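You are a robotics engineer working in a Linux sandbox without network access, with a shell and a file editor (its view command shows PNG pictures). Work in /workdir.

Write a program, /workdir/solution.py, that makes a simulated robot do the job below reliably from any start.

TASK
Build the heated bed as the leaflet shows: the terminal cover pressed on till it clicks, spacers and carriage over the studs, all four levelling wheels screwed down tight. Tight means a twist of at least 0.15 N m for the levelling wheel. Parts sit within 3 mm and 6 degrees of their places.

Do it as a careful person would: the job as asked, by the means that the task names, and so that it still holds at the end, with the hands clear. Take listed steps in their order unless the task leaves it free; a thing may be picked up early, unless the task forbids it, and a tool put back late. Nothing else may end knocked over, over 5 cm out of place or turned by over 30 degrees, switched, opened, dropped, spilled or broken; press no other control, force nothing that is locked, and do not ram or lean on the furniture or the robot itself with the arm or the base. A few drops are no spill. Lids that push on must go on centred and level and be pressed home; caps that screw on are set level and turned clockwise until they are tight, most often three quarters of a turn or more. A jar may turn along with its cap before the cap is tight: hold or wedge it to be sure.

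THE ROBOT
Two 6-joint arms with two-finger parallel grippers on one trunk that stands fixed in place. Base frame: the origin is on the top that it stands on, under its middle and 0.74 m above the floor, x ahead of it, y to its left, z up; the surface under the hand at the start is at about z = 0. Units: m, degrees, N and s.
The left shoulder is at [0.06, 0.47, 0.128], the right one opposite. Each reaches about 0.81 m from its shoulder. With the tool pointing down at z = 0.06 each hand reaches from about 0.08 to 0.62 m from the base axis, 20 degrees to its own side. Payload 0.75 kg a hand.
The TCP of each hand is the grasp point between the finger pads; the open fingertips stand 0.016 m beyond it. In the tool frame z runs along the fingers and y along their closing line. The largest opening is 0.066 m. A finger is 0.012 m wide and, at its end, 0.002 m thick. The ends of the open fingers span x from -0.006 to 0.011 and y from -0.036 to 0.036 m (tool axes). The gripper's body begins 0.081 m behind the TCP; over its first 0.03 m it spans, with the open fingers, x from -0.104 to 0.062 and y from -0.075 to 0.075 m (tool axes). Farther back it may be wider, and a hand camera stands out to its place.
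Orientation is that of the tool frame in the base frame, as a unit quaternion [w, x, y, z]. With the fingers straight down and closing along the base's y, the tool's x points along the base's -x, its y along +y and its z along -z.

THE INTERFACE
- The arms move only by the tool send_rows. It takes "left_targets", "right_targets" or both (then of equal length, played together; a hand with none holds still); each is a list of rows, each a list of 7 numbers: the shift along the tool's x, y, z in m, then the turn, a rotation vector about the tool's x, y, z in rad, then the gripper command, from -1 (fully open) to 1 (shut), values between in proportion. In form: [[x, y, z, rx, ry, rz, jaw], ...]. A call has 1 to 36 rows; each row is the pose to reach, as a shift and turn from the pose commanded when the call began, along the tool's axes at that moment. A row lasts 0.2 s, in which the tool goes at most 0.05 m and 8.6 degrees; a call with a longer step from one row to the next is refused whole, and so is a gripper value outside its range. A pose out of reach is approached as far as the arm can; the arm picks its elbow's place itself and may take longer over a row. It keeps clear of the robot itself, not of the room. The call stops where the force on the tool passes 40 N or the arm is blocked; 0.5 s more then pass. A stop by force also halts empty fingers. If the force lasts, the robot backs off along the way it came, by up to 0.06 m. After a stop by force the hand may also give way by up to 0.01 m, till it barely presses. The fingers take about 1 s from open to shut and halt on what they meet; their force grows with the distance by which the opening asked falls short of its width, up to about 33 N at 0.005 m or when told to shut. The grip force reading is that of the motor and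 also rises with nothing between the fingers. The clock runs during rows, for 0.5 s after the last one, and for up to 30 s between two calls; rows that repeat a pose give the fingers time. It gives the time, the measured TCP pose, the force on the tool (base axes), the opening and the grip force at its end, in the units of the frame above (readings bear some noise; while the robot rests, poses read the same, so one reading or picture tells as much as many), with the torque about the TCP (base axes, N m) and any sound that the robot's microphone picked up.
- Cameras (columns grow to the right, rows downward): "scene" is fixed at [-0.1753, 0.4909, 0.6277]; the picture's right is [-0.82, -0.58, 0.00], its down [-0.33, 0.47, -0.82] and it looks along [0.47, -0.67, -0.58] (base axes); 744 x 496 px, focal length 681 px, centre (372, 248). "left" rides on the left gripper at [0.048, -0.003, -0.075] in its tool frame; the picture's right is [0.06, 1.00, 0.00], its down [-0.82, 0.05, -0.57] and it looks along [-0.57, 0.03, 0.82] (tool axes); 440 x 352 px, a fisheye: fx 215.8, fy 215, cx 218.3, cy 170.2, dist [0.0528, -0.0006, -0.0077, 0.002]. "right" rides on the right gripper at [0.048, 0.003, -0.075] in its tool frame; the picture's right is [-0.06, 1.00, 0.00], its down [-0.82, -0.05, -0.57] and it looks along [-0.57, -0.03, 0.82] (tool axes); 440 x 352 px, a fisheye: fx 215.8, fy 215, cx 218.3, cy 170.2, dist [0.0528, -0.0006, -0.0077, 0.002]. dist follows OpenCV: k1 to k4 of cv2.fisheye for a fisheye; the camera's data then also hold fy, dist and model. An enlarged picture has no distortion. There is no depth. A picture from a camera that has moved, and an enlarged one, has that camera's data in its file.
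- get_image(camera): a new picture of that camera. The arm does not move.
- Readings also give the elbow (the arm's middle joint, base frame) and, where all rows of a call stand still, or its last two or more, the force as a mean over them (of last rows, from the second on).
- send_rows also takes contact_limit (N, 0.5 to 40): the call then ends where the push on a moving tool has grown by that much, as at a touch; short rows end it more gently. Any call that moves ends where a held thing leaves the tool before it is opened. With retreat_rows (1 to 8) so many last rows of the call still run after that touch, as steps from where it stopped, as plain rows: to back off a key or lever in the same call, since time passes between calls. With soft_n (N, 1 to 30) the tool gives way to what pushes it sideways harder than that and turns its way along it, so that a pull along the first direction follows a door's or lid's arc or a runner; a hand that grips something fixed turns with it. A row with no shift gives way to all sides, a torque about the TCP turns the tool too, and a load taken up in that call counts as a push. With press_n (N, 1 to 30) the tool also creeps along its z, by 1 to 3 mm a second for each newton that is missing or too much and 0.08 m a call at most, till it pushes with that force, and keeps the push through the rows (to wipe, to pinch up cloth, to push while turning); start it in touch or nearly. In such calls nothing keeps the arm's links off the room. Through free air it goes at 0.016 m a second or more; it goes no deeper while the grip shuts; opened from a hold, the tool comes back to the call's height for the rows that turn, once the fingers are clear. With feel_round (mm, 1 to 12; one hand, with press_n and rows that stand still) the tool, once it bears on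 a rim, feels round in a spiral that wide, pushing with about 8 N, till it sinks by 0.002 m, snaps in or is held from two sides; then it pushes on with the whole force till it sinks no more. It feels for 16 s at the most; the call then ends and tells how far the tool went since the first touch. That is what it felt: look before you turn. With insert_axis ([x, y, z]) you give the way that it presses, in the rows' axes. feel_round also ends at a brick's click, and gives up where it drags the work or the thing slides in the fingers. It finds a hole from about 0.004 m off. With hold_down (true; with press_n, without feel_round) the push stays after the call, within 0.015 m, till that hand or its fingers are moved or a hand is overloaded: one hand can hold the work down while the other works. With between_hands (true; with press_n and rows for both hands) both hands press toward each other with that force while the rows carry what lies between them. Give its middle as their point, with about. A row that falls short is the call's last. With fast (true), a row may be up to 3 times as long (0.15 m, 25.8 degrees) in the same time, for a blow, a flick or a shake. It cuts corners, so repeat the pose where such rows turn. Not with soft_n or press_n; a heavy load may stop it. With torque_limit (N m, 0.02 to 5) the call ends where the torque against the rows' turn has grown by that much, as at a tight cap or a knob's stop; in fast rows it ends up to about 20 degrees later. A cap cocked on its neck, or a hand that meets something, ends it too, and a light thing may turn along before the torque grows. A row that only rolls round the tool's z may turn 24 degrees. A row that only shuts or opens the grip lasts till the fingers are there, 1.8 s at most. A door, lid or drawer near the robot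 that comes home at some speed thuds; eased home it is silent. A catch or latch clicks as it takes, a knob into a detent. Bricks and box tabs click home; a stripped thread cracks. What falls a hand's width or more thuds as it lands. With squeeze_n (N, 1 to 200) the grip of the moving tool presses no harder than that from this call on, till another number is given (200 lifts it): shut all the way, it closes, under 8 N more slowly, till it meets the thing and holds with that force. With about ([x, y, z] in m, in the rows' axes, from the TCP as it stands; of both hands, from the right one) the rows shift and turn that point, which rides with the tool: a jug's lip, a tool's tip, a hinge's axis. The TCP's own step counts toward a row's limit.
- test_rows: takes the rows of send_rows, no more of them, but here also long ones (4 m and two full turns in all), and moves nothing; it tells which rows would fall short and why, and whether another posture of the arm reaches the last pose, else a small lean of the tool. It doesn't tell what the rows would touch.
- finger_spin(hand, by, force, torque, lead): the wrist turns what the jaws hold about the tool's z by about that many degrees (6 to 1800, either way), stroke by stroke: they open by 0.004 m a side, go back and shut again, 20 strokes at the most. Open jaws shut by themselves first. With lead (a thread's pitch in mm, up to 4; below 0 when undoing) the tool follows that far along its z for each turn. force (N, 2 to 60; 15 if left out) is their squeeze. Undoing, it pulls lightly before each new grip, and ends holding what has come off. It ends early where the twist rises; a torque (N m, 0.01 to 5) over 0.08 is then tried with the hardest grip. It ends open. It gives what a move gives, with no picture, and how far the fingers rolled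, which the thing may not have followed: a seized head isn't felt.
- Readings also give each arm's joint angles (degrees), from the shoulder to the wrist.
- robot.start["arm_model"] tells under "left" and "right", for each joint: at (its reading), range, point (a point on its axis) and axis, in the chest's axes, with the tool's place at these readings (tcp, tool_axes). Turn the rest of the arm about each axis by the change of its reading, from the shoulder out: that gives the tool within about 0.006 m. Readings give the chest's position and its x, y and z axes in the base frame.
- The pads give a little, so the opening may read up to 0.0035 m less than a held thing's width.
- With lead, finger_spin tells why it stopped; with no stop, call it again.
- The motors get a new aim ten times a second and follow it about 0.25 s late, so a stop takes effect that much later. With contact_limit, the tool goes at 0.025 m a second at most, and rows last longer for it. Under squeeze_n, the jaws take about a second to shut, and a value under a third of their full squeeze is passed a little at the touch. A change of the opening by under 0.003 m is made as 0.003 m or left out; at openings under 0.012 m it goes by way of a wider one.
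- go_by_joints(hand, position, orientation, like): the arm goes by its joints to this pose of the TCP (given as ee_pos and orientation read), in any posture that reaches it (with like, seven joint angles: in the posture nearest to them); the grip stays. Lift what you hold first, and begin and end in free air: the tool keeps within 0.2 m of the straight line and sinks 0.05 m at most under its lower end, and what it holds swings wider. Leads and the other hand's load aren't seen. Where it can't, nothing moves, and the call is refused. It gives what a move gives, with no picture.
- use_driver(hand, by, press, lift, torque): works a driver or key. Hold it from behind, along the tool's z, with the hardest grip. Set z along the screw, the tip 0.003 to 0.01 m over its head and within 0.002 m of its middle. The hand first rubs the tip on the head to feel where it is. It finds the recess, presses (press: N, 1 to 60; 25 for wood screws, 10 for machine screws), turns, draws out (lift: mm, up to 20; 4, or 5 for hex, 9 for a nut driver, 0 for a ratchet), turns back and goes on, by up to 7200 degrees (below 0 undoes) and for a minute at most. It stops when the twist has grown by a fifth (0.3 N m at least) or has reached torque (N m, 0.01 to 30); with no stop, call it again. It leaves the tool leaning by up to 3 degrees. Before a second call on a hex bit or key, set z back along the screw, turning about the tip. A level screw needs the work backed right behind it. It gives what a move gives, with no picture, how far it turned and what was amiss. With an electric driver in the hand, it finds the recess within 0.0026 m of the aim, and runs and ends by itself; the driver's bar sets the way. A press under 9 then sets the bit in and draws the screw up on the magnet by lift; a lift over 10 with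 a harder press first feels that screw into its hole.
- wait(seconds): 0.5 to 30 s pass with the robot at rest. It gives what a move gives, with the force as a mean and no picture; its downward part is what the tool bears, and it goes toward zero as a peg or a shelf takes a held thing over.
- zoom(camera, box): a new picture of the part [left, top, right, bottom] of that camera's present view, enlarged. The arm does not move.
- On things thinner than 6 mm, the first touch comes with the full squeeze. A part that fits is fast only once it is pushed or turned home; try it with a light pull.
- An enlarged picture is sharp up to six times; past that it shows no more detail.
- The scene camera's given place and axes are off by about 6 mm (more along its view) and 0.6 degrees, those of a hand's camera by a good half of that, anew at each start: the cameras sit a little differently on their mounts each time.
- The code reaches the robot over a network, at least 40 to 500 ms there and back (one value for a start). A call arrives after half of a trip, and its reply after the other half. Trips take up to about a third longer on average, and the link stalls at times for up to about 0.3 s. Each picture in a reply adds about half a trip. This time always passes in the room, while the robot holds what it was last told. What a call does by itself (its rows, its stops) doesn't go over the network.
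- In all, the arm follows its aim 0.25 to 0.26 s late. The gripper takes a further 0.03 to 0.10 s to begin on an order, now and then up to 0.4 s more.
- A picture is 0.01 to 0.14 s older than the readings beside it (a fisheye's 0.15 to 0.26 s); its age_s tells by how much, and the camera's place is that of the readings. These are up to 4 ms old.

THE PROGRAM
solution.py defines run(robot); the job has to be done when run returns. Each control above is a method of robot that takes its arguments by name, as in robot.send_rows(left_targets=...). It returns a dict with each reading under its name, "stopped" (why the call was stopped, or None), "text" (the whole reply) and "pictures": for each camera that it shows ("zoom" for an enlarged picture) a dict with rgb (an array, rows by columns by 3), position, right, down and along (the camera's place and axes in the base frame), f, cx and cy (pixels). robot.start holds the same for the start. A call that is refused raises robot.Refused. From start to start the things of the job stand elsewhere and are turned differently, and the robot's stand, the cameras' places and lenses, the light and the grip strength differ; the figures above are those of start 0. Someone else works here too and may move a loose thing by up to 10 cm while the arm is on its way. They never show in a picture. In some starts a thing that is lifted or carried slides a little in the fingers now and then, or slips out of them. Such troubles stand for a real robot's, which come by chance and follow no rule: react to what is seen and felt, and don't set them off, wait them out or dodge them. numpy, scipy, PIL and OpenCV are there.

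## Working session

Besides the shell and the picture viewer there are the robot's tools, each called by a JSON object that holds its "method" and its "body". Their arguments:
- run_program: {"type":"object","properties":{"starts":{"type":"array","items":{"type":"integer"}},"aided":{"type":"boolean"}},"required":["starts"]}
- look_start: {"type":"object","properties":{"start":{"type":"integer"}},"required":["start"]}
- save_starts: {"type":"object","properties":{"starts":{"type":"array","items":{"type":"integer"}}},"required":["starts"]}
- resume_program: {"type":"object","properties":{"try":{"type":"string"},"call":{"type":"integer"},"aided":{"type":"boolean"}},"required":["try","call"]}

Start 0 reads:
clock: 0.0
left_ee_pos: [0.3042, 0.1802, 0.2709]
left_orientation: [-0.007, 0.003, 1.0, 0.008]
left_wrist_force: [-0.5, -0.4, 0.0]
left_torque: [0.02, 0.03, 0.0]
left_finger_gap: 0.0659
left_gripper_force: 0.0
left_joint angles: [49.8, 5.3, 0.0, 75.2, 0.1, 100.7, 49.5]
left_elbow: [0.1158, 0.403, 0.421]
right_ee_pos: [0.2745, -0.0864, 0.2598]
right_orientation: [-0.005, -0.003, 1.0, -0.009]
right_wrist_force: [-0.3, -0.6, 0.4]
right_torque: [-0.02, 0.04, -0.01]
right_finger_gap: 0.0659
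right_gripper_force: 0.0
right_joint angles: [60.8, 18.4, 0.0, 59.0, 0.1, 103.9, 60.3]
right_elbow: [0.134, -0.338, 0.3941]
chest position: [-0.0, 0.0001, 0.128]
chest axes: [[1.0, -0.0004, 0.0], [0.0004, 1.0, 0.0], [0.0, 0.0, 1.0]]
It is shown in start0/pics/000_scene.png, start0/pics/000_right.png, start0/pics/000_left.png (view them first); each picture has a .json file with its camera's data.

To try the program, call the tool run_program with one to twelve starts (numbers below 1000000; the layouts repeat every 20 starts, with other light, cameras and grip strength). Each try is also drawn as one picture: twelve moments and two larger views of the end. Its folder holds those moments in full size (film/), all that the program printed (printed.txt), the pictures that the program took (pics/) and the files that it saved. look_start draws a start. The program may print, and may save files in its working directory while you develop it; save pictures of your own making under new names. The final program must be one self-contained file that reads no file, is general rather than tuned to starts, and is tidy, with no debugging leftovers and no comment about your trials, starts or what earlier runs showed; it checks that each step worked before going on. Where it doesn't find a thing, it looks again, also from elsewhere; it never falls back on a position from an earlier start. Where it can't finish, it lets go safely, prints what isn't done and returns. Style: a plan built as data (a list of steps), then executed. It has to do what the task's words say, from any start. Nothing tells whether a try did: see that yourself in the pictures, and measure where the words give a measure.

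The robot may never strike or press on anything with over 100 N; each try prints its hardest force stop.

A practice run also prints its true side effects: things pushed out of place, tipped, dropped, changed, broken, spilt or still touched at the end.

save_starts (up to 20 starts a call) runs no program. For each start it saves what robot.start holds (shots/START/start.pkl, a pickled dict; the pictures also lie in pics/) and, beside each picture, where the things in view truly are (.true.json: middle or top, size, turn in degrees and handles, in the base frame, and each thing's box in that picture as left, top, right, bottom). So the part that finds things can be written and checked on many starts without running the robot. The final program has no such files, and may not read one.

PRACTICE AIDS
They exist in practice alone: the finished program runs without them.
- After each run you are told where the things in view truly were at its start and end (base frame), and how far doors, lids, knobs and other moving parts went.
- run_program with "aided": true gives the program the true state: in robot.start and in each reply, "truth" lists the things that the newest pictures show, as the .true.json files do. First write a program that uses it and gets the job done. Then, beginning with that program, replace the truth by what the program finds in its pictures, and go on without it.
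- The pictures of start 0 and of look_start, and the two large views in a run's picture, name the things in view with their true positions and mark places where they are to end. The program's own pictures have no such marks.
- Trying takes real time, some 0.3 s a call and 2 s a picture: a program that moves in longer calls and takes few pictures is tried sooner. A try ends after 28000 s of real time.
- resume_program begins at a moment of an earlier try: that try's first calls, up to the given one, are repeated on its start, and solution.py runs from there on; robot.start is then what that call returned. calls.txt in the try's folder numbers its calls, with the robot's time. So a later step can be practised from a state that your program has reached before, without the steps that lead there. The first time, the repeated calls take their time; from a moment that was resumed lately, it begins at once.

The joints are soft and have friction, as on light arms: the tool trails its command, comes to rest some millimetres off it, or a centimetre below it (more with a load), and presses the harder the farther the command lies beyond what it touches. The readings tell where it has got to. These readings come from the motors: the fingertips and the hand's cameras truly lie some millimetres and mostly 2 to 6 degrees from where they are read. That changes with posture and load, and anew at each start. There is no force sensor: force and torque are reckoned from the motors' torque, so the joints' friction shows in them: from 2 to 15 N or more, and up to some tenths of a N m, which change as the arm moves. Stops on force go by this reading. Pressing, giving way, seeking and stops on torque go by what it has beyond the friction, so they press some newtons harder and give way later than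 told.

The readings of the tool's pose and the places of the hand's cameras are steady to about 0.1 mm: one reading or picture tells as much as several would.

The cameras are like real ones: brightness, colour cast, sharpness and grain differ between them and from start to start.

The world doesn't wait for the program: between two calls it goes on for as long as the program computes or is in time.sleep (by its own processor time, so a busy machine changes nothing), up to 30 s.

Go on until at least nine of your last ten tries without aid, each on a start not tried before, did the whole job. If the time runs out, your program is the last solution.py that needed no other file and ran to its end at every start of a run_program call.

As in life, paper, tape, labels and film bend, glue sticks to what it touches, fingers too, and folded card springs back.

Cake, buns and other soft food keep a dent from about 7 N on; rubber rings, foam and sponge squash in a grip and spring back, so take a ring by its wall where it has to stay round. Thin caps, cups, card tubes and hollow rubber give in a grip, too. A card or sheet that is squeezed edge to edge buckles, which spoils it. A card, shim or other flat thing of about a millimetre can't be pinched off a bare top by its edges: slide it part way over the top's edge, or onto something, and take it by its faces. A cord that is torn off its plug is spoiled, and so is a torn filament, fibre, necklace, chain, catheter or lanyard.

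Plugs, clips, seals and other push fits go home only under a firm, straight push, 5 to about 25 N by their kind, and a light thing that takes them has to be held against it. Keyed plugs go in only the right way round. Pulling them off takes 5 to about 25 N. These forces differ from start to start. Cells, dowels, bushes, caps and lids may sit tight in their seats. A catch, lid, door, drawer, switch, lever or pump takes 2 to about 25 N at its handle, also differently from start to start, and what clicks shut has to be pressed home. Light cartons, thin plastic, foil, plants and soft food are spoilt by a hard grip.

```bash
cd /workdir; ls -laR . | head -50; cat start0/pics/*.json; nproc; python3 -V
```

```text
.:
total 16
drwxr-xr-x  4 agent agent 4096 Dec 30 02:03 .
drwxr-xr-x 22 root  root  4096 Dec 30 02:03 ..
drwxr-xr-x  2 agent agent 4096 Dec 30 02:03 pics
drwxr-xr-x  3 agent agent 4096 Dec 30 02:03 start0

./pics:
total 8
drwxr-xr-x 2 agent agent 4096 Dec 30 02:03 .
drwxr-xr-x 4 agent agent 4096 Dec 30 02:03 ..

./start0:
total 12
drwxr-xr-x 3 agent agent 4096 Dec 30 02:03 .
drwxr-xr-x 4 agent agent 4096 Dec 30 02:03 ..
drwxr-xr-x 2 agent agent 4096 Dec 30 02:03 pics

./start0/pics:
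total 1020
drwxr-xr-x 2 agent agent   4096 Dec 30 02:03 .
drwxr-xr-x 3 agent agent   4096 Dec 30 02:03 ..
-rw-r--r-- 1 agent agent    273 Jan  1  1970 000_left.json
-rw-r--r-- 1 agent agent 251801 Jan  1  1970 000_left.png
-rw-r--r-- 1 agent agent    276 Jan  1  1970 000_right.json
-rw-r--r-- 1 agent agent 240556 Jan  1  1970 000_right.png
-rw-r--r-- 1 agent agent    199 Jan  1  1970 000_scene.json
-rw-r--r-- 1 agent agent 527983 Jan  1  1970 000_scene.png
{"position": [0.2569, 0.1757, 0.3455], "right": [-0.0555, 0.9983, 0.0164], "down": [0.8244, 0.0366, 0.5648], "along": [0.5632, 0.0449, -0.825], "f": 215.8, "cx": 218.3, "cy": 170.2, "fy": 215.0, "dist": [0.0528, -0.0006, -0.0077, 0.002], "model": "fisheye", "age_s": 0.213}{"position": [0.2276, -0.0826, 0.3358], "right": [0.0508, 0.9986, -0.0191], "down": [0.8229, -0.031, 0.5673], "along": [0.5659, -0.0445, -0.8232], "f": 215.8, "cx": 218.3, "cy": 170.2, "fy": 215.0, "dist": [0.0528, -0.0006, -0.0077, 0.002], "model": "fisheye", "age_s": 0.175}{"position": [-0.1753, 0.4909, 0.6277], "right": [-0.8168, -0.5769, 0.0], "down": [-0.3335, 0.4721, -0.8161], "along": [0.4708, -0.6665, -0.578], "f": 681.4, "cx": 372.0, "cy": 248.0, "age_s": 0.019}2
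Python 3.13.15
```

View /workdir/start0/pics/000_scene.png

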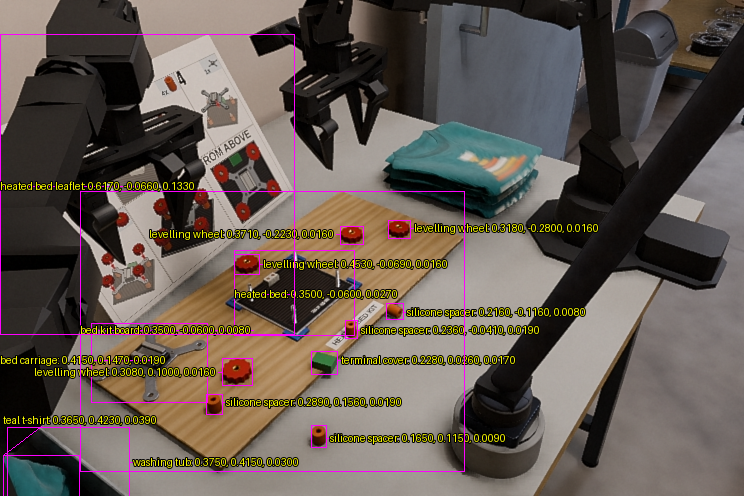

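View /workdir/start0/pics/000_right.png

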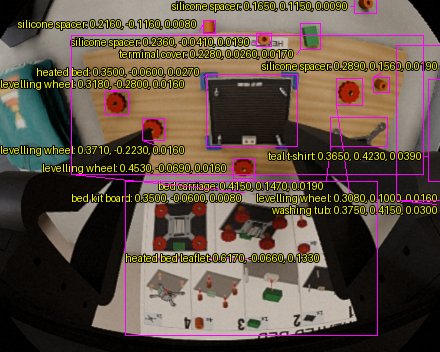

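View /workdir/start0/pics/000_left.png

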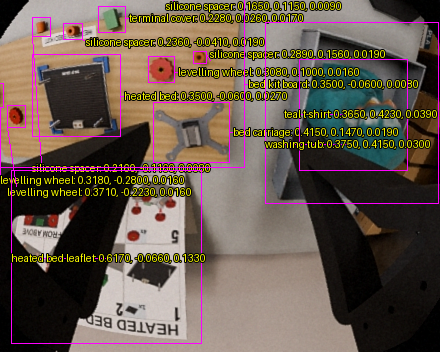

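{"method": "save_starts", "body": {"starts": [0,1,2,3,4,5,6,7,8,9,10,11,12,13,14,15,16,17,18,19]}}

```text
shots/0: start.pkl, pics/000_scene.true.json, pics/000_right.true.json, pics/000_left.true.json
shots/1: start.pkl, pics/000_scene.true.json, pics/000_right.true.json, pics/000_left.true.json
shots/2: start.pkl, pics/000_scene.true.json, pics/000_right.true.json, pics/000_left.true.json
shots/3: start.pkl, pics/000_scene.true.json, pics/000_right.true.json, pics/000_left.true.json
shots/4: start.pkl, pics/000_scene.true.json, pics/000_right.true.json, pics/000_left.true.json
shots/5: start.pkl, pics/000_scene.true.json, pics/000_right.true.json, pics/000_left.true.json
shots/6: start.pkl, pics/000_scene.true.json, pics/000_right.true.json, pics/000_left.true.json
shots/7: start.pkl, pics/000_scene.true.json, pics/000_right.true.json, pics/000_left.true.json
shots/8: start.pkl, pics/000_scene.true.json, pics/000_right.true.json, pics/000_left.true.json
shots/9: start.pkl, pics/000_scene.true.json, pics/000_right.true.json, pics/000_left.true.json
shots/10: start.pkl, pics/000_scene.true.json, pics/000_right.true.json, pics/000_left.true.json
shots/11: start.pkl, pics/000_scene.true.json, pics/000_right.true.json, pics/000_left.true.json
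shots/12: start.pkl, pics/000_scene.true.json, pics/000_right.true.json, pics/000_left.true.json
shots/13: start.pkl, pics/000_scene.true.json, pics/000_right.true.json, pics/000_left.true.json
shots/14: start.pkl, pics/000_scene.true.json, pics/000_right.true.json, pics/000_left.true.json
shots/15: start.pkl, pics/000_scene.true.json, pics/000_right.true.json, pics/000_left.true.json
shots/16: start.pkl, pics/000_scene.true.json, pics/000_right.true.json, pics/000_left.true.json
shots/17: start.pkl, pics/000_scene.true.json, pics/000_right.true.json, pics/000_left.true.json
shots/18: start.pkl, pics/000_scene.true.json, pics/000_right.true.json, pics/000_left.true.json
shots/19: start.pkl, pics/000_scene.true.json, pics/000_right.true.json, pics/000_left.true.json
```

```bash
cd /workdir; ls -R shots/0; cat shots/0/pics/000_scene.true.json; echo; python3 -c "
import pickle
d=pickle.load(open('shots/0/start.pkl','rb'))
for k,v in d.items():
    if k=='pictures':
        for c,p in v.items(): print(c,{a:(b.shape if hasattr(b,'shape') and len(b.shape)>1 else b) for a,b in p.items()})
    else: print(k,repr(v))
"; pip list 2>/dev/null
```

```text
shots/0:
pics
start.pkl

shots/0/pics:
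000_left.json
000_left.png
000_left.true.json
000_right.json
000_right.png
000_right.true.json
000_scene.json
000_scene.png
000_scene.true.json
{"time_s": 0.0, "things": [{"name": "silicone spacer", "centre": [0.289, 0.156, 0.019], "size": [0.016, 0.016, 0.018], "yaw": 175.0, "tilt": 0, "foot_top_z": [0.01, 0.028], "box": [206, 394, 222, 414]}, {"name": "silicone spacer", "centre": [0.236, -0.041, 0.019], "size": [0.016, 0.016, 0.018], "yaw": 98.0, "tilt": 0, "foot_top_z": [0.01, 0.028], "box": [345, 320, 357, 338]}, {"name": "silicone spacer", "centre": [0.216, -0.116, 0.008], "size": [0.016, 0.016, 0.018], "yaw": 90.0, "tilt": 90, "foot_top_z": [-0.003, 0.019], "box": [386, 303, 403, 319]}, {"name": "silicone spacer", "centre": [0.165, 0.115, 0.009], "size": [0.016, 0.016, 0.018], "yaw": 124.0, "tilt": 0, "foot_top_z": [0.0, 0.018], "box": [311, 425, 326, 447]}, {"name": "bed carriage", "centre": [0.415, 0.147, 0.019], "size": [0.115, 0.099, 0.017], "yaw": -79.0, "tilt": 0, "foot_top_z": [0.01, 0.027], "box": [91, 323, 207, 402]}, {"name": "terminal cover", "centre": [0.228, 0.026, 0.017], "size": [0.028, 0.018, 0.013], "yaw": -166.0, "tilt": 0, "foot_top_z": [0.01, 0.023], "box": [311, 351, 337, 374]}, {"name": "levelling wheel", "centre": [0.453, -0.069, 0.016], "size": [0.036, 0.036, 0.011], "yaw": -115.0, "tilt": 0, "foot_top_z": [0.01, 0.021], "box": [234, 254, 259, 274]}, {"name": "levelling wheel", "centre": [0.318, -0.28, 0.016], "size": [0.036, 0.036, 0.011], "yaw": -67.0, "tilt": 0, "foot_top_z": [0.01, 0.021], "box": [388, 220, 410, 238]}, {"name": "levelling wheel", "centre": [0.308, 0.1, 0.016], "size": [0.036, 0.036, 0.011], "yaw": 156.0, "tilt": 0, "foot_top_z": [0.01, 0.021], "box": [222, 358, 252, 385]}, {"name": "levelling wheel", "centre": [0.371, -0.223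, 0.016], "size": [0.036, 0.036, 0.011], "yaw": 82.0, "tilt": 0, "foot_top_z": [0.01, 0.021], "box": [340, 226, 363, 244]}, {"name": "heated bed", "centre": [0.35, -0.06, 0.027], "size": [0.13, 0.116, 0.034], "yaw": -90.0, "tilt": 0, "foot_top_z": [0.01, 0.044], "box": [234, 250, 354, 335]}, {"name": "bed kit board", "centre": [0.35, -0.06, 0.008], "size": [0.54, 0.25, 0.015], "yaw": -90.0, "tilt": 0, "foot_top_z": [0.0, 0.015], "box": [80, 191, 464, 471]}, {"name": "teal t-shirt", "centre": [0.365, 0.423, 0.039], "corners": [[0.298, 0.315, 0.008], [0.465, 0.395, 0.01], [0.432, 0.518, 0.014], [0.28, 0.462, 0.014]], "top_z": 0.132, "own_corners": [[0.361, 0.343, 0.006], [0.342, 0.419, 0.005], [0.464, 0.44, 0.005], [0.292, 0.363, 0.007]], "lies_open": 0.17, "neck": [0.418, 0.514, 0.005], "box": [3, 455, 79, 496]}, {"name": "washing tub", "centre": [0.375, 0.415, 0.03], "size": [0.288, 0.218, 0.06], "yaw": 0.0, "tilt": 0, "foot_top_z": [0.0, 0.06], "box": [7, 427, 129, 496]}, {"name": "heated bed leaflet", "centre": [0.617, -0.066, 0.133], "size": [0.42, 0.193, 0.265], "yaw": -83.0, "tilt": 0, "foot_top_z": [0.0, 0.265], "box": [0, 34, 294, 334]}]}
stopped None
text 'clock: 0.0\nleft_ee_pos: [0.3042, 0.1802, 0.2709]\nleft_orientation: [-0.007, 0.003, 1.0, 0.008]\nleft_wrist_force: [-0.5, -0.4, 0.0]\nleft_torque: [0.02, 0.03, 0.0]\nleft_finger_gap: 0.0659\nleft_gripper_force: 0.0\nleft_joint angles: [49.8, 5.3, 0.0, 75.2, 0.1, 100.7, 49.5]\nleft_elbow: [0.1158, 0.403, 0.421]\nright_ee_pos: [0.2745, -0.0864, 0.2598]\nright_orientation: [-0.005, -0.003, 1.0, -0.009]\nright_wrist_force: [-0.3, -0.6, 0.4]\nright_torque: [-0.02, 0.04, -0.01]\nright_finger_gap: 0.0659\nright_gripper_force: 0.0\nright_joint angles: [60.8, 18.4, 0.0, 59.0, 0.1, 103.9, 60.3]\nright_elbow: [0.134, -0.338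, 0.3941]\nchest position: [-0.0, 0.0001, 0.128]\nchest axes: [[1.0, -0.0004, 0.0], [0.0004, 1.0, 0.0], [0.0, 0.0, 1.0]]'
clock 0.0
left_ee_pos [0.3042, 0.1802, 0.2709]
left_orientation [-0.007, 0.003, 1.0, 0.008]
left_wrist_force [-0.5, -0.4, 0.0]
left_torque [0.02, 0.03, 0.0]
left_finger_gap 0.0659
left_gripper_force 0.0
left_joint angles [49.8, 5.3, 0.0, 75.2, 0.1, 100.7, 49.5]
left_elbow [0.1158, 0.403, 0.421]
right_ee_pos [0.2745, -0.0864, 0.2598]
right_orientation [-0.005, -0.003, 1.0, -0.009]
right_wrist_force [-0.3, -0.6, 0.4]
right_torque [-0.02, 0.04, -0.01]
right_finger_gap 0.0659
right_gripper_force 0.0
right_joint angles [60.8, 18.4, 0.0, 59.0, 0.1, 103.9, 60.3]
right_elbow [0.134, -0.338, 0.3941]
chest position [-0.0, 0.0001, 0.128]
chest axes [[1.0, -0.0004, 0.0], [0.0004, 1.0, 0.0], [0.0, 0.0, 1.0]]
scene {'position': array([-0.1753,  0.4909,  0.6277]), 'right': array([-0.8168, -0.5769,  0.    ]), 'down': array([-0.3335,  0.4721, -0.8161]), 'along': array([ 0.4708, -0.6665, -0.578 ]), 'f': 681.4, 'cx': 372.0, 'cy': 248.0, 'age_s': 0.019, 'rgb': (496, 744, 3)}
right {'position': array([ 0.2276, -0.0826,  0.3358]), 'right': array([ 0.0508,  0.9986, -0.0191]), 'down': array([ 0.8229, -0.031 ,  0.5673]), 'along': array([ 0.5659, -0.0445, -0.8232]), 'f': 215.8, 'cx': 218.3, 'cy': 170.2, 'fy': 215.0, 'dist': array([ 0.0528, -0.0006, -0.0077,  0.002 ]), 'model': 'fisheye', 'age_s': 0.175, 'rgb': (352, 440, 3)}
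left {'position': array([0.2569, 0.1757, 0.3455]), 'right': array([-0.0555,  0.9983,  0.0164]), 'down': array([0.8244, 0.0366, 0.5648]), 'along': array([ 0.5632,  0.0449, -0.825 ]), 'f': 215.8, 'cx': 218.3, 'cy': 170.2, 'fy': 215.0, 'dist': array([ 0.0528, -0.0006, -0.0077,  0.002 ]), 'model': 'fisheye', 'age_s': 0.213, 'rgb': (352, 440, 3)}
arm_model {'left': {'at': [49.83, 5.34, 0.0, 75.21, 0.06, 100.7, 49.52], 'range': [[-175.0, 175.0], [-104.0, 70.0], [0.0, 0.0], [2.0, 178.0], [-175.0, 175.0], [-105.0, 126.0], [-175.0, 175.0]], 'point': [[0.06, 0.47, -0.048], [0.06, 0.47, 0.0], [0.06, 0.47, 0.0], [0.1163, 0.4034, 0.2932], [0.2435, 0.2526, 0.326], [0.3071, 0.1772, 0.3425], [0.3056, 0.1789, 0.2377]], 'axis': [[0.0, 0.0, -1.0], [0.7641, 0.645, 0.0], [0.0, 0.0, 0.0], [0.7641, 0.645, 0.0], [-0.6363, 0.7538, -0.1642], [0.7643, 0.6449, -0.001], [0.0148, -0.016, 0.9998]], 'slides': [False, False, False, False, False, False, False], 'tcp': [0.3043, 0.1804, 0.1428], 'tool_axes': [[-0.9999, 0.0048, 0.0141], [0.005, 0.9999, 0.0159], [-0.014, 0.016, -0.9998]]}, 'right': {'at': [60.76, 18.39, 0.0, 58.97, 0.09, 103.88, 60.3], 'range': [[-175.0, 175.0], [-104.0, 70.0], [0.0, 0.0], [2.0, 178.0], [-175.0, 175.0], [-105.0, 126.0], [-175.0, 175.0]], 'point': [[0.06, -0.47, -0.048], [0.06, -0.47, 0.0], [0.06, -0.47, 0.0], [0.1338, -0.3381, 0.2659], [0.2291, -0.1678, 0.3097], [0.2768, -0.0827, 0.3316], [0.2756, -0.0846, 0.2269]], 'axis': [[0.0, 0.0, 1.0], [-0.8726, 0.4884, 0.0], [0.0, 0.0, 0.0], [-0.8726, 0.4884, 0.0], [0.4766, 0.8514, 0.2189], [-0.8728, 0.4881, 0.0016], [-0.0119, -0.0182, -0.9998]], 'slides': [False, False, False, False, False, False, False], 'tcp': [0.2745, -0.0863, 0.1319], 'tool_axes': [[-0.9999, -0.0076, 0.0113], [-0.0078, 0.9998, -0.0181], [-0.0112, -0.0182, -0.9998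]]}}
```

```bash
cd /workdir; cat > /tmp/m.py <<'E'
import json
from PIL import Image
for s in range(20):
    seen={}
    for c in ['scene','left','right']:
        for t in json.load(open(f'shots/{s}/pics/000_{c}.true.json'))['things']:
            seen[(t['name'],tuple(t['centre']))]=t
    print('start',s)
    for (n,c),t in sorted(seen.items()):
        print('   ',n,c,t.get('size'),t.get('yaw'),t.get('tilt'))
for k in range(2):
  W=Image.new('RGB',(744*3,496*4))
  for i in range(10):
    W.paste(Image.open(f'shots/{k*10+i}/pics/000_scene.png'),(744*(i%3),496*(i//3)))
  W.save(f'/tmp/all{k}.png')
E
python3 /tmp/m.py
```

```text
start 0
    bed carriage (0.415, 0.147, 0.019) [0.115, 0.099, 0.017] -79.0 0
    bed kit board (0.35, -0.06, 0.008) [0.54, 0.25, 0.015] -90.0 0
    heated bed (0.35, -0.06, 0.027) [0.13, 0.116, 0.034] -90.0 0
    heated bed leaflet (0.617, -0.066, 0.133) [0.42, 0.193, 0.265] -83.0 0
    levelling wheel (0.308, 0.1, 0.016) [0.036, 0.036, 0.011] 156.0 0
    levelling wheel (0.318, -0.28, 0.016) [0.036, 0.036, 0.011] -67.0 0
    levelling wheel (0.371, -0.223, 0.016) [0.036, 0.036, 0.011] 82.0 0
    levelling wheel (0.453, -0.069, 0.016) [0.036, 0.036, 0.011] -115.0 0
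    silicone spacer (0.165, 0.115, 0.009) [0.016, 0.016, 0.018] 124.0 0
    silicone spacer (0.216, -0.116, 0.008) [0.016, 0.016, 0.018] 90.0 90
    silicone spacer (0.236, -0.041, 0.019) [0.016, 0.016, 0.018] 98.0 0
    silicone spacer (0.289, 0.156, 0.019) [0.016, 0.016, 0.018] 175.0 0
    teal t-shirt (0.365, 0.423, 0.039) None None None
    terminal cover (0.228, 0.026, 0.017) [0.028, 0.018, 0.013] -166.0 0
    washing tub (0.375, 0.415, 0.03) [0.288, 0.218, 0.06] 0.0 0
start 1
    bed carriage (0.39, 0.12, 0.019) [0.115, 0.099, 0.017] -84.0 0
    bed kit board (0.35, -0.06, 0.008) [0.54, 0.25, 0.015] -90.0 0
    folded teal t-shirt (0.322, -0.5, 0.052) [0.215, 0.244, 0.021] -90.0 0
    folded teal t-shirt (0.333, -0.501, 0.031) [0.215, 0.244, 0.021] -89.0 0
    heated bed (0.35, -0.06, 0.027) [0.13, 0.116, 0.034] -90.0 0
    heated bed leaflet (0.64, 0.022, 0.133) [0.42, 0.193, 0.265] -96.0 0
    levelling wheel (0.325, -0.271, 0.016) [0.036, 0.036, 0.011] -13.0 0
    levelling wheel (0.353, -0.163, 0.016) [0.036, 0.036, 0.011] -70.0 0
    levelling wheel (0.435, -0.173, 0.016) [0.036, 0.036, 0.011] -119.0 0
    levelling wheel (0.471, -0.247, 0.016) [0.036, 0.036, 0.011] 0.0 0
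    silicone spacer (0.199, 0.029, 0.009) [0.016, 0.016, 0.018] -34.0 0
    silicone spacer (0.212, 0.086, 0.009) [0.016, 0.016, 0.018] 51.0 0
    silicone spacer (0.217, 0.189, 0.009) [0.016, 0.016, 0.018] 36.0 0
    silicone spacer (0.305, 0.094, 0.019) [0.016, 0.016, 0.018] -6.0 0
    teal t-shirt (0.365, 0.423, 0.039) None None None
    terminal cover (0.272, 0.069, 0.017) [0.028, 0.018, 0.013] 95.0 0
start 2
    bed carriage (0.39, 0.17, 0.019) [0.115, 0.099, 0.017] -84.0 0
    bed kit board (0.35, -0.01, 0.008) [0.54, 0.25, 0.015] -90.0 0
    folded teal t-shirt (0.322, -0.45, 0.052) [0.215, 0.244, 0.021] -90.0 0
    heated bed (0.35, -0.01, 0.027) [0.13, 0.116, 0.034] -90.0 0
    heated bed leaflet (0.616, -0.002, 0.133) [0.42, 0.193, 0.265] -97.0 0
    levelling wheel (0.379, -0.145, 0.016) [0.036, 0.036, 0.011] -173.0 0
    levelling wheel (0.443, 0.047, 0.016) [0.036, 0.036, 0.011] -98.0 0
    levelling wheel (0.451, -0.048, 0.016) [0.036, 0.036, 0.011] 129.0 0
    levelling wheel (0.453, -0.171, 0.016) [0.036, 0.036, 0.011] 24.0 0
    silicone spacer (0.178, -0.154, 0.009) [0.016, 0.016, 0.018] 158.0 0
    silicone spacer (0.213, -0.042, 0.009) [0.016, 0.016, 0.018] 23.0 0
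    silicone spacer (0.242, 0.14, 0.019) [0.016, 0.016, 0.018] 15.0 0
    silicone spacer (0.391, 0.256, 0.019) [0.016, 0.016, 0.018] -109.0 0
    teal t-shirt (0.365, 0.473, 0.039) None None None
    terminal cover (0.236, -0.219, 0.017) [0.028, 0.018, 0.013] 166.0 0
    washing tub (0.375, 0.465, 0.03) [0.288, 0.218, 0.06] 0.0 0
start 3
    bed carriage (0.39, 0.12, 0.019) [0.115, 0.099, 0.017] -84.0 0
    bed kit board (0.35, -0.06, 0.008) [0.54, 0.25, 0.015] -90.0 0
    folded teal t-shirt (0.322, -0.5, 0.052) [0.215, 0.244, 0.021] -90.0 0
    heated bed (0.35, -0.06, 0.027) [0.13, 0.116, 0.034] -90.0 0
    heated bed leaflet (0.617, -0.04, 0.133) [0.42, 0.193, 0.265] -84.0 0
    levelling wheel (0.318, -0.28, 0.016) [0.036, 0.036, 0.011] -67.0 0
    levelling wheel (0.335, -0.172, 0.016) [0.036, 0.036, 0.011] 56.0 0
    levelling wheel (0.452, -0.202, 0.016) [0.036, 0.036, 0.011] -81.0 0
    levelling wheel (0.452, -0.13, 0.016) [0.036, 0.036, 0.011] -33.0 0
    silicone spacer (0.184, -0.183, 0.009) [0.016, 0.016, 0.018] 31.0 0
    silicone spacer (0.203, 0.128, 0.009) [0.016, 0.016, 0.018] 62.0 0
    silicone spacer (0.25, -0.061, 0.019) [0.016, 0.016, 0.018] -4.0 0
    silicone spacer (0.301, 0.223, 0.009) [0.016, 0.016, 0.018] 175.0 0
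    teal t-shirt (0.365, 0.423, 0.039) None None None
    terminal cover (0.245, -0.237, 0.017) [0.028, 0.018, 0.013] -173.0 0
    washing tub (0.375, 0.415, 0.03) [0.288, 0.218, 0.06] 0.0 0
start 4
    bed carriage (0.361, 0.119, 0.019) [0.115, 0.099, 0.017] -99.0 0
    bed kit board (0.35, -0.06, 0.008) [0.54, 0.25, 0.015] -90.0 0
    folded teal t-shirt (0.322, -0.5, 0.052) [0.215, 0.244, 0.021] -90.0 0
    heated bed (0.35, -0.06, 0.027) [0.13, 0.116, 0.034] -90.0 0
    heated bed leaflet (0.644, -0.001, 0.133) [0.42, 0.193, 0.265] -84.0 0
    levelling wheel (0.375, -0.184, 0.016) [0.036, 0.036, 0.011] 105.0 0
    levelling wheel (0.431, -0.279, 0.016) [0.036, 0.036, 0.011] -126.0 0
    levelling wheel (0.459, -0.164, 0.016) [0.036, 0.036, 0.011] -157.0 0
    levelling wheel (0.46, 0.017, 0.016) [0.036, 0.036, 0.011] -105.0 0
    silicone spacer (0.231, 0.111, 0.019) [0.016, 0.016, 0.018] 37.0 0
    silicone spacer (0.246, 0.176, 0.019) [0.016, 0.016, 0.018] -25.0 0
    silicone spacer (0.27, -0.214, 0.019) [0.016, 0.016, 0.018] 151.0 0
    silicone spacer (0.285, -0.175, 0.019) [0.016, 0.016, 0.018] 158.0 0
    teal t-shirt (0.365, 0.423, 0.039) None None None
    terminal cover (0.253, -0.08, 0.017) [0.028, 0.018, 0.013] 12.0 0
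    washing tub (0.375, 0.415, 0.03) [0.288, 0.218, 0.06] 0.0 0
start 5
    bed carriage (0.391, 0.095, 0.019) [0.115, 0.099, 0.017] 51.0 0
    bed kit board (0.35, -0.06, 0.008) [0.54, 0.25, 0.015] -90.0 0
    folded teal t-shirt (0.322, -0.5, 0.052) [0.215, 0.244, 0.021] -90.0 0
    folded teal t-shirt (0.324, -0.498, 0.01) [0.215, 0.244, 0.021] -91.0 0
    folded teal t-shirt (0.333, -0.501, 0.031) [0.215, 0.244, 0.021] -89.0 0
    heated bed (0.35, -0.06, 0.027) [0.13, 0.116, 0.034] -90.0 0
    heated bed leaflet (0.612, -0.044, 0.133) [0.42, 0.193, 0.265] -93.0 0
    levelling wheel (0.311, -0.26, 0.016) [0.036, 0.036, 0.011] 47.0 0
    levelling wheel (0.311, -0.194, 0.016) [0.036, 0.036, 0.011] 175.0 0
    levelling wheel (0.403, -0.28, 0.016) [0.036, 0.036, 0.011] -21.0 0
    levelling wheel (0.47, -0.267, 0.016) [0.036, 0.036, 0.011] 104.0 0
    silicone spacer (0.184, -0.232, 0.009) [0.016, 0.016, 0.018] -169.0 0
    silicone spacer (0.23, 0.002, 0.019) [0.016, 0.016, 0.018] -131.0 0
    silicone spacer (0.255, -0.077, 0.019) [0.016, 0.016, 0.018] 66.0 0
    silicone spacer (0.294, 0.22, 0.009) [0.016, 0.016, 0.018] 101.0 0
    terminal cover (0.21, -0.077, 0.007) [0.028, 0.018, 0.013] 67.0 0
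start 6
    bed carriage (0.377, 0.165, 0.019) [0.115, 0.099, 0.017] -130.0 0
    bed kit board (0.35, -0.06, 0.008) [0.54, 0.25, 0.015] -90.0 0
    folded teal t-shirt (0.322, -0.5, 0.052) [0.215, 0.244, 0.021] -90.0 0
    folded teal t-shirt (0.324, -0.498, 0.01) [0.215, 0.244, 0.021] -91.0 0
    folded teal t-shirt (0.333, -0.501, 0.031) [0.215, 0.244, 0.021] -89.0 0
    heated bed (0.35, -0.06, 0.027) [0.13, 0.116, 0.034] -90.0 0
    heated bed leaflet (0.645, -0.015, 0.133) [0.42, 0.193, 0.265] -87.0 0
    levelling wheel (0.31, -0.277, 0.016) [0.036, 0.036, 0.011] -137.0 0
    levelling wheel (0.385, -0.27, 0.016) [0.036, 0.036, 0.011] -53.0 0
    levelling wheel (0.451, -0.219, 0.016) [0.036, 0.036, 0.011] -15.0 0
    levelling wheel (0.469, -0.15, 0.016) [0.036, 0.036, 0.011] 25.0 0
    silicone spacer (0.213, 0.207, 0.009) [0.016, 0.016, 0.018] 99.0 0
    silicone spacer (0.244, 0.117, 0.019) [0.016, 0.016, 0.018] 61.0 0
    silicone spacer (0.254, -0.225, 0.019) [0.016, 0.016, 0.018] -37.0 0
    silicone spacer (0.254, -0.021, 0.019) [0.016, 0.016, 0.018] -116.0 0
    terminal cover (0.149, 0.119, 0.007) [0.028, 0.018, 0.013] 147.0 0
start 7
    bed carriage (0.376, 0.094, 0.019) [0.115, 0.099, 0.017] 60.0 0
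    bed kit board (0.35, -0.06, 0.008) [0.54, 0.25, 0.015] -90.0 0
    folded teal t-shirt (0.322, -0.5, 0.052) [0.215, 0.244, 0.021] -90.0 0
    heated bed (0.35, -0.06, 0.027) [0.13, 0.116, 0.034] -90.0 0
    heated bed leaflet (0.632, -0.023, 0.133) [0.42, 0.193, 0.265] -96.0 0
    levelling wheel (0.323, -0.264, 0.016) [0.036, 0.036, 0.011] -159.0 0
    levelling wheel (0.394, -0.239, 0.016) [0.036, 0.036, 0.011] -95.0 0
    levelling wheel (0.463, -0.098, 0.016) [0.036, 0.036, 0.011] -115.0 0
    levelling wheel (0.473, -0.184, 0.016) [0.036, 0.036, 0.011] 99.0 0
    silicone spacer (0.194, 0.025, 0.009) [0.016, 0.016, 0.018] 97.0 0
    silicone spacer (0.232, 0.204, 0.019) [0.016, 0.016, 0.018] 5.0 0
    silicone spacer (0.252, 0.015, 0.019) [0.016, 0.016, 0.018] 159.0 0
    silicone spacer (0.269, -0.021, 0.019) [0.016, 0.016, 0.018] 68.0 0
    teal t-shirt (0.365, 0.423, 0.039) None None None
    terminal cover (0.261, -0.23, 0.017) [0.028, 0.018, 0.013] 124.0 0
    washing tub (0.375, 0.415, 0.03) [0.288, 0.218, 0.06] 0.0 0
start 8
    bed carriage (0.39, 0.12, 0.019) [0.115, 0.099, 0.017] -84.0 0
    bed kit board (0.35, -0.06, 0.008) [0.54, 0.25, 0.015] -90.0 0
    folded teal t-shirt (0.322, -0.5, 0.052) [0.215, 0.244, 0.021] -90.0 0
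    folded teal t-shirt (0.324, -0.498, 0.01) [0.215, 0.244, 0.021] -91.0 0
    folded teal t-shirt (0.333, -0.501, 0.031) [0.215, 0.244, 0.021] -89.0 0
    heated bed (0.35, -0.06, 0.027) [0.13, 0.116, 0.034] -90.0 0
    heated bed leaflet (0.633, 0.039, 0.133) [0.42, 0.193, 0.265] -85.0 0
    levelling wheel (0.318, -0.28, 0.016) [0.036, 0.036, 0.011] -67.0 0
    levelling wheel (0.346, -0.196, 0.016) [0.036, 0.036, 0.011] 81.0 0
    levelling wheel (0.394, -0.264, 0.016) [0.036, 0.036, 0.011] 17.0 0
    levelling wheel (0.45, -0.195, 0.016) [0.036, 0.036, 0.011] -95.0 0
    silicone spacer (0.235, -0.028, 0.019) [0.016, 0.016, 0.018] -18.0 0
    silicone spacer (0.242, 0.134, 0.019) [0.016, 0.016, 0.018] -106.0 0
    silicone spacer (0.289, 0.2, 0.019) [0.016, 0.016, 0.018] 96.0 0
    silicone spacer (0.297, 0.097, 0.019) [0.016, 0.016, 0.018] 27.0 0
    terminal cover (0.2, -0.202, 0.009) [0.028, 0.018, 0.013] 97.0 90
start 9
    bed carriage (0.419, 0.128, 0.019) [0.115, 0.099, 0.017] 14.0 0
    bed kit board (0.35, -0.06, 0.008) [0.54, 0.25, 0.015] -90.0 0
    folded teal t-shirt (0.322, -0.5, 0.052) [0.215, 0.244, 0.021] -90.0 0
    heated bed (0.35, -0.06, 0.027) [0.13, 0.116, 0.034] -90.0 0
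    heated bed leaflet (0.648, -0.084, 0.133) [0.42, 0.193, 0.265] -91.0 0
    levelling wheel (0.33, -0.2, 0.016) [0.036, 0.036, 0.011] -90.0 0
    levelling wheel (0.352, -0.264, 0.016) [0.036, 0.036, 0.011] 44.0 0
    levelling wheel (0.437, -0.225, 0.016) [0.036, 0.036, 0.011] -120.0 0
    levelling wheel (0.462, -0.126, 0.016) [0.036, 0.036, 0.011] -70.0 0
    silicone spacer (0.216, -0.034, 0.009) [0.016, 0.016, 0.018] -89.0 0
    silicone spacer (0.227, -0.218, 0.019) [0.016, 0.016, 0.018] 144.0 0
    silicone spacer (0.229, -0.068, 0.019) [0.016, 0.016, 0.018] 155.0 0
    silicone spacer (0.249, 0.201, 0.019) [0.016, 0.016, 0.018] -19.0 0
    teal t-shirt (0.365, 0.423, 0.039) None None None
    terminal cover (0.157, -0.178, 0.007) [0.028, 0.018, 0.013] 174.0 0
    washing tub (0.375, 0.415, 0.03) [0.288, 0.218, 0.06] 0.0 0
start 10
    bed carriage (0.367, 0.101, 0.019) [0.115, 0.099, 0.017] -9.0 0
    bed kit board (0.35, -0.06, 0.008) [0.54, 0.25, 0.015] -90.0 0
    folded teal t-shirt (0.322, -0.5, 0.052) [0.215, 0.244, 0.021] -90.0 0
    heated bed (0.35, -0.06, 0.027) [0.13, 0.116, 0.034] -90.0 0
    heated bed leaflet (0.603, -0.128, 0.133) [0.42, 0.193, 0.265] -92.0 0
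    levelling wheel (0.318, -0.28, 0.016) [0.036, 0.036, 0.011] -67.0 0
    levelling wheel (0.337, -0.171, 0.016) [0.036, 0.036, 0.011] -16.0 0
    levelling wheel (0.415, -0.2, 0.016) [0.036, 0.036, 0.011] -44.0 0
    levelling wheel (0.454, -0.113, 0.016) [0.036, 0.036, 0.011] 132.0 0
    silicone spacer (0.21, 0.108, 0.009) [0.016, 0.016, 0.018] 159.0 0
    silicone spacer (0.217, -0.063, 0.009) [0.016, 0.016, 0.018] 128.0 0
    silicone spacer (0.274, 0.082, 0.019) [0.016, 0.016, 0.018] 12.0 0
    silicone spacer (0.314, 0.192, 0.019) [0.016, 0.016, 0.018] 171.0 0
    teal t-shirt (0.365, 0.423, 0.039) None None None
    terminal cover (0.24, -0.218, 0.017) [0.028, 0.018, 0.013] -11.0 0
    washing tub (0.375, 0.415, 0.03) [0.288, 0.218, 0.06] 0.0 0
start 11
    bed carriage (0.355, 0.114, 0.019) [0.115, 0.099, 0.017] 77.0 0
    bed kit board (0.35, -0.06, 0.008) [0.54, 0.25, 0.015] -90.0 0
    folded teal t-shirt (0.322, -0.5, 0.052) [0.215, 0.244, 0.021] -90.0 0
    folded teal t-shirt (0.324, -0.498, 0.01) [0.215, 0.244, 0.021] -91.0 0
    folded teal t-shirt (0.333, -0.501, 0.031) [0.215, 0.244, 0.021] -89.0 0
    heated bed (0.35, -0.06, 0.027) [0.13, 0.116, 0.034] -90.0 0
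    heated bed leaflet (0.619, -0.171, 0.133) [0.42, 0.193, 0.265] -99.0 0
    levelling wheel (0.318, -0.28, 0.016) [0.036, 0.036, 0.011] -67.0 0
    levelling wheel (0.334, -0.162, 0.016) [0.036, 0.036, 0.011] -82.0 0
    levelling wheel (0.39, -0.236, 0.016) [0.036, 0.036, 0.011] 163.0 0
    levelling wheel (0.45, -0.223, 0.016) [0.036, 0.036, 0.011] 14.0 0
    silicone spacer (0.195, -0.093, 0.009) [0.016, 0.016, 0.018] -153.0 0
    silicone spacer (0.204, -0.153, 0.009) [0.016, 0.016, 0.018] -138.0 0
    silicone spacer (0.285, -0.169, 0.019) [0.016, 0.016, 0.018] 68.0 0
    silicone spacer (0.415, 0.227, 0.008) [0.016, 0.016, 0.018] -1.0 90
    terminal cover (0.267, -0.006, 0.017) [0.028, 0.018, 0.013] 89.0 0
start 12
    bed carriage (0.405, 0.141, 0.019) [0.115, 0.099, 0.017] -67.0 0
    bed kit board (0.35, -0.06, 0.008) [0.54, 0.25, 0.015] -90.0 0
    folded teal t-shirt (0.322, -0.5, 0.052) [0.215, 0.244, 0.021] -90.0 0
    heated bed (0.35, -0.06, 0.027) [0.13, 0.116, 0.034] -90.0 0
    heated bed leaflet (0.647, -0.006, 0.133) [0.42, 0.193, 0.265] -92.0 0
    levelling wheel (0.308, -0.254, 0.016) [0.036, 0.036, 0.011] 71.0 0
    levelling wheel (0.403, -0.28, 0.016) [0.036, 0.036, 0.011] -21.0 0
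    levelling wheel (0.453, -0.169, 0.016) [0.036, 0.036, 0.011] -112.0 0
    levelling wheel (0.473, -0.257, 0.016) [0.036, 0.036, 0.011] 87.0 0
    silicone spacer (0.208, -0.003, 0.009) [0.016, 0.016, 0.018] 113.0 0
    silicone spacer (0.265, 0.093, 0.019) [0.016, 0.016, 0.018] 1.0 0
    silicone spacer (0.284, 0.22, 0.009) [0.016, 0.016, 0.018] 20.0 0
    silicone spacer (0.297, 0.102, 0.019) [0.016, 0.016, 0.018] -147.0 0
    teal t-shirt (0.365, 0.423, 0.039) None None None
    terminal cover (0.259, -0.238, 0.017) [0.028, 0.018, 0.013] 97.0 0
    washing tub (0.375, 0.415, 0.03) [0.288, 0.218, 0.06] 0.0 0
start 13
    bed carriage (0.342, 0.132, 0.019) [0.115, 0.099, 0.017] 91.0 0
    bed kit board (0.35, -0.06, 0.008) [0.54, 0.25, 0.015] -90.0 0
    folded teal t-shirt (0.322, -0.5, 0.052) [0.215, 0.244, 0.021] -90.0 0
    heated bed (0.35, -0.06, 0.027) [0.13, 0.116, 0.034] -90.0 0
    heated bed leaflet (0.633, -0.043, 0.133) [0.42, 0.193, 0.265] -95.0 0
    levelling wheel (0.444, -0.109, 0.016) [0.036, 0.036, 0.011] -3.0 0
    levelling wheel (0.452, -0.05, 0.016) [0.036, 0.036, 0.011] -160.0 0
    levelling wheel (0.458, -0.19, 0.016) [0.036, 0.036, 0.011] 125.0 0
    levelling wheel (0.467, -0.248, 0.016) [0.036, 0.036, 0.011] -177.0 0
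    silicone spacer (0.226, 0.141, 0.019) [0.016, 0.016, 0.018] 122.0 0
    silicone spacer (0.259, 0.013, 0.019) [0.016, 0.016, 0.018] 25.0 0
    silicone spacer (0.267, 0.222, 0.009) [0.016, 0.016, 0.018] 134.0 0
    silicone spacer (0.297, 0.041, 0.019) [0.016, 0.016, 0.018] 55.0 0
    teal t-shirt (0.365, 0.423, 0.039) None None None
    terminal cover (0.217, 0.03, 0.013) [0.028, 0.018, 0.013] 58.0 29
    washing tub (0.375, 0.415, 0.03) [0.288, 0.218, 0.06] 0.0 0
start 14
    bed carriage (0.4, 0.157, 0.019) [0.115, 0.099, 0.017] -108.0 0
    bed kit board (0.35, -0.06, 0.008) [0.54, 0.25, 0.015] -90.0 0
    folded teal t-shirt (0.322, -0.5, 0.052) [0.215, 0.244, 0.021] -90.0 0
    heated bed (0.35, -0.06, 0.027) [0.13, 0.116, 0.034] -90.0 0
    heated bed leaflet (0.636, -0.136, 0.133) [0.42, 0.193, 0.265] -95.0 0
    levelling wheel (0.379, -0.258, 0.016) [0.036, 0.036, 0.011] 163.0 0
    levelling wheel (0.417, -0.16, 0.016) [0.036, 0.036, 0.011] -168.0 0
    levelling wheel (0.448, -0.273, 0.016) [0.036, 0.036, 0.011] -40.0 0
    levelling wheel (0.454, -0.02, 0.016) [0.036, 0.036, 0.011] -11.0 0
    silicone spacer (0.201, 0.113, 0.009) [0.016, 0.016, 0.018] -107.0 0
    silicone spacer (0.218, 0.22, 0.009) [0.016, 0.016, 0.018] 159.0 0
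    silicone spacer (0.288, 0.15, 0.019) [0.016, 0.016, 0.018] 36.0 0
    silicone spacer (0.302, 0.104, 0.019) [0.016, 0.016, 0.018] 79.0 0
    teal t-shirt (0.365, 0.423, 0.039) None None None
    terminal cover (0.219, -0.044, 0.014) [0.028, 0.018, 0.013] -170.0 43
    washing tub (0.375, 0.415, 0.03) [0.288, 0.218, 0.06] 0.0 0
start 15
    bed carriage (0.39, 0.159, 0.019) [0.115, 0.099, 0.017] 44.0 0
    bed kit board (0.35, -0.06, 0.008) [0.54, 0.25, 0.015] -90.0 0
    folded teal t-shirt (0.322, -0.5, 0.052) [0.215, 0.244, 0.021] -90.0 0
    heated bed (0.35, -0.06, 0.027) [0.13, 0.116, 0.034] -90.0 0
    heated bed leaflet (0.623, -0.069, 0.133) [0.42, 0.193, 0.265] -95.0 0
    levelling wheel (0.313, -0.192, 0.016) [0.036, 0.036, 0.011] -23.0 0
    levelling wheel (0.401, 0.049, 0.016) [0.036, 0.036, 0.011] -178.0 0
    levelling wheel (0.408, -0.252, 0.016) [0.036, 0.036, 0.011] 6.0 0
    levelling wheel (0.466, -0.248, 0.016) [0.036, 0.036, 0.011] 165.0 0
    silicone spacer (0.195, -0.04, 0.009) [0.016, 0.016, 0.018] -11.0 0
    silicone spacer (0.21, -0.125, 0.009) [0.016, 0.016, 0.018] -132.0 0
    silicone spacer (0.211, 0.155, 0.008) [0.016, 0.016, 0.018] -90.0 90
    silicone spacer (0.235, -0.057, 0.019) [0.016, 0.016, 0.018] -62.0 0
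    teal t-shirt (0.365, 0.423, 0.039) None None None
    terminal cover (0.268, 0.022, 0.017) [0.028, 0.018, 0.013] 92.0 0
    washing tub (0.375, 0.415, 0.03) [0.288, 0.218, 0.06] 0.0 0
start 16
    bed carriage (0.381, 0.083, 0.019) [0.115, 0.099, 0.017] -84.0 0
    bed kit board (0.35, -0.06, 0.008) [0.54, 0.25, 0.015] -90.0 0
    folded teal t-shirt (0.322, -0.5, 0.052) [0.215, 0.244, 0.021] -90.0 0
    heated bed (0.35, -0.06, 0.027) [0.13, 0.116, 0.034] -90.0 0
    heated bed leaflet (0.642, -0.045, 0.133) [0.42, 0.193, 0.265] -93.0 0
    levelling wheel (0.329, -0.177, 0.016) [0.036, 0.036, 0.011] 19.0 0
    levelling wheel (0.391, -0.194, 0.016) [0.036, 0.036, 0.011] 3.0 0
    levelling wheel (0.447, -0.184, 0.016) [0.036, 0.036, 0.011] 124.0 0
    levelling wheel (0.467, -0.274, 0.016) [0.036, 0.036, 0.011] -108.0 0
    silicone spacer (0.239, -0.065, 0.019) [0.016, 0.016, 0.018] 122.0 0
    silicone spacer (0.266, -0.023, 0.019) [0.016, 0.016, 0.018] 173.0 0
    silicone spacer (0.272, 0.138, 0.019) [0.016, 0.016, 0.018] 21.0 0
    silicone spacer (0.405, 0.223, 0.008) [0.016, 0.016, 0.018] -179.0 90
    teal t-shirt (0.365, 0.423, 0.039) None None None
    terminal cover (0.244, 0.033, 0.017) [0.028, 0.018, 0.013] 37.0 0
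    washing tub (0.375, 0.415, 0.03) [0.288, 0.218, 0.06] 0.0 0
start 17
    bed carriage (0.356, 0.094, 0.019) [0.115, 0.099, 0.017] 146.0 0
    bed kit board (0.35, -0.06, 0.008) [0.54, 0.25, 0.015] -90.0 0
    folded teal t-shirt (0.322, -0.5, 0.052) [0.215, 0.244, 0.021] -90.0 0
    folded teal t-shirt (0.333, -0.501, 0.031) [0.215, 0.244, 0.021] -89.0 0
    heated bed (0.35, -0.06, 0.027) [0.13, 0.116, 0.034] -90.0 0
    heated bed leaflet (0.642, -0.035, 0.133) [0.42, 0.193, 0.265] -92.0 0
    levelling wheel (0.318, -0.28, 0.016) [0.036, 0.036, 0.011] -67.0 0
    levelling wheel (0.344, -0.213, 0.016) [0.036, 0.036, 0.011] 2.0 0
    levelling wheel (0.446, -0.053, 0.016) [0.036, 0.036, 0.011] -166.0 0
    levelling wheel (0.464, -0.279, 0.016) [0.036, 0.036, 0.011] -172.0 0
    silicone spacer (0.211, -0.186, 0.009) [0.016, 0.016, 0.018] -60.0 0
    silicone spacer (0.23, -0.251, 0.019) [0.016, 0.016, 0.018] -103.0 0
    silicone spacer (0.245, 0.227, 0.008) [0.016, 0.016, 0.018] 179.0 90
    silicone spacer (0.279, -0.23, 0.019) [0.016, 0.016, 0.018] 146.0 0
    teal t-shirt (0.365, 0.423, 0.039) None None None
    terminal cover (0.244, -0.146, 0.017) [0.028, 0.018, 0.013] 3.0 0
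start 18
    bed carriage (0.419, 0.144, 0.019) [0.115, 0.099, 0.017] 94.0 0
    bed kit board (0.35, -0.06, 0.008) [0.54, 0.25, 0.015] -90.0 0
    folded teal t-shirt (0.322, -0.5, 0.052) [0.215, 0.244, 0.021] -90.0 0
    heated bed (0.35, -0.06, 0.027) [0.13, 0.116, 0.034] -90.0 0
    heated bed leaflet (0.599, -0.156, 0.133) [0.42, 0.193, 0.265] -87.0 0
    levelling wheel (0.33, -0.2, 0.016) [0.036, 0.036, 0.011] -90.0 0
    levelling wheel (0.379, -0.26, 0.016) [0.036, 0.036, 0.011] -178.0 0
    levelling wheel (0.415, -0.2, 0.016) [0.036, 0.036, 0.011] -44.0 0
    levelling wheel (0.445, -0.119, 0.016) [0.036, 0.036, 0.011] -112.0 0
    silicone spacer (0.198, 0.131, 0.009) [0.016, 0.016, 0.018] 93.0 0
    silicone spacer (0.216, 0.011, 0.009) [0.016, 0.016, 0.018] 152.0 0
    silicone spacer (0.228, 0.196, 0.019) [0.016, 0.016, 0.018] 11.0 0
    silicone spacer (0.294, 0.033, 0.019) [0.016, 0.016, 0.018] 28.0 0
    teal t-shirt (0.365, 0.423, 0.039) None None None
    terminal cover (0.227, -0.178, 0.017) [0.028, 0.018, 0.013] 178.0 0
    washing tub (0.375, 0.415, 0.03) [0.288, 0.218, 0.06] 0.0 0
start 19
    bed carriage (0.401, 0.153, 0.019) [0.115, 0.099, 0.017] 72.0 0
    bed kit board (0.35, -0.06, 0.008) [0.54, 0.25, 0.015] -90.0 0
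    folded teal t-shirt (0.322, -0.5, 0.052) [0.215, 0.244, 0.021] -90.0 0
    heated bed (0.35, -0.06, 0.027) [0.13, 0.116, 0.034] -90.0 0
    heated bed leaflet (0.65, -0.1, 0.133) [0.42, 0.193, 0.265] -90.0 0
    levelling wheel (0.318, -0.28, 0.016) [0.036, 0.036, 0.011] -67.0 0
    levelling wheel (0.379, -0.254, 0.016) [0.036, 0.036, 0.011] -4.0 0
    levelling wheel (0.443, -0.054, 0.016) [0.036, 0.036, 0.011] 81.0 0
    levelling wheel (0.466, -0.281, 0.016) [0.036, 0.036, 0.011] -127.0 0
    silicone spacer (0.217, 0.086, 0.009) [0.016, 0.016, 0.018] 95.0 0
    silicone spacer (0.269, 0.048, 0.019) [0.016, 0.016, 0.018] 162.0 0
    silicone spacer (0.289, 0.225, 0.009) [0.016, 0.016, 0.018] -3.0 0
    silicone spacer (0.29, 0.083, 0.019) [0.016, 0.016, 0.018] -10.0 0
    teal t-shirt (0.365, 0.423, 0.039) None None None
    terminal cover (0.209, 0.024, 0.009) [0.028, 0.018, 0.013] -79.0 90
    washing tub (0.375, 0.415, 0.03) [0.288, 0.218, 0.06] 0.0 0
```

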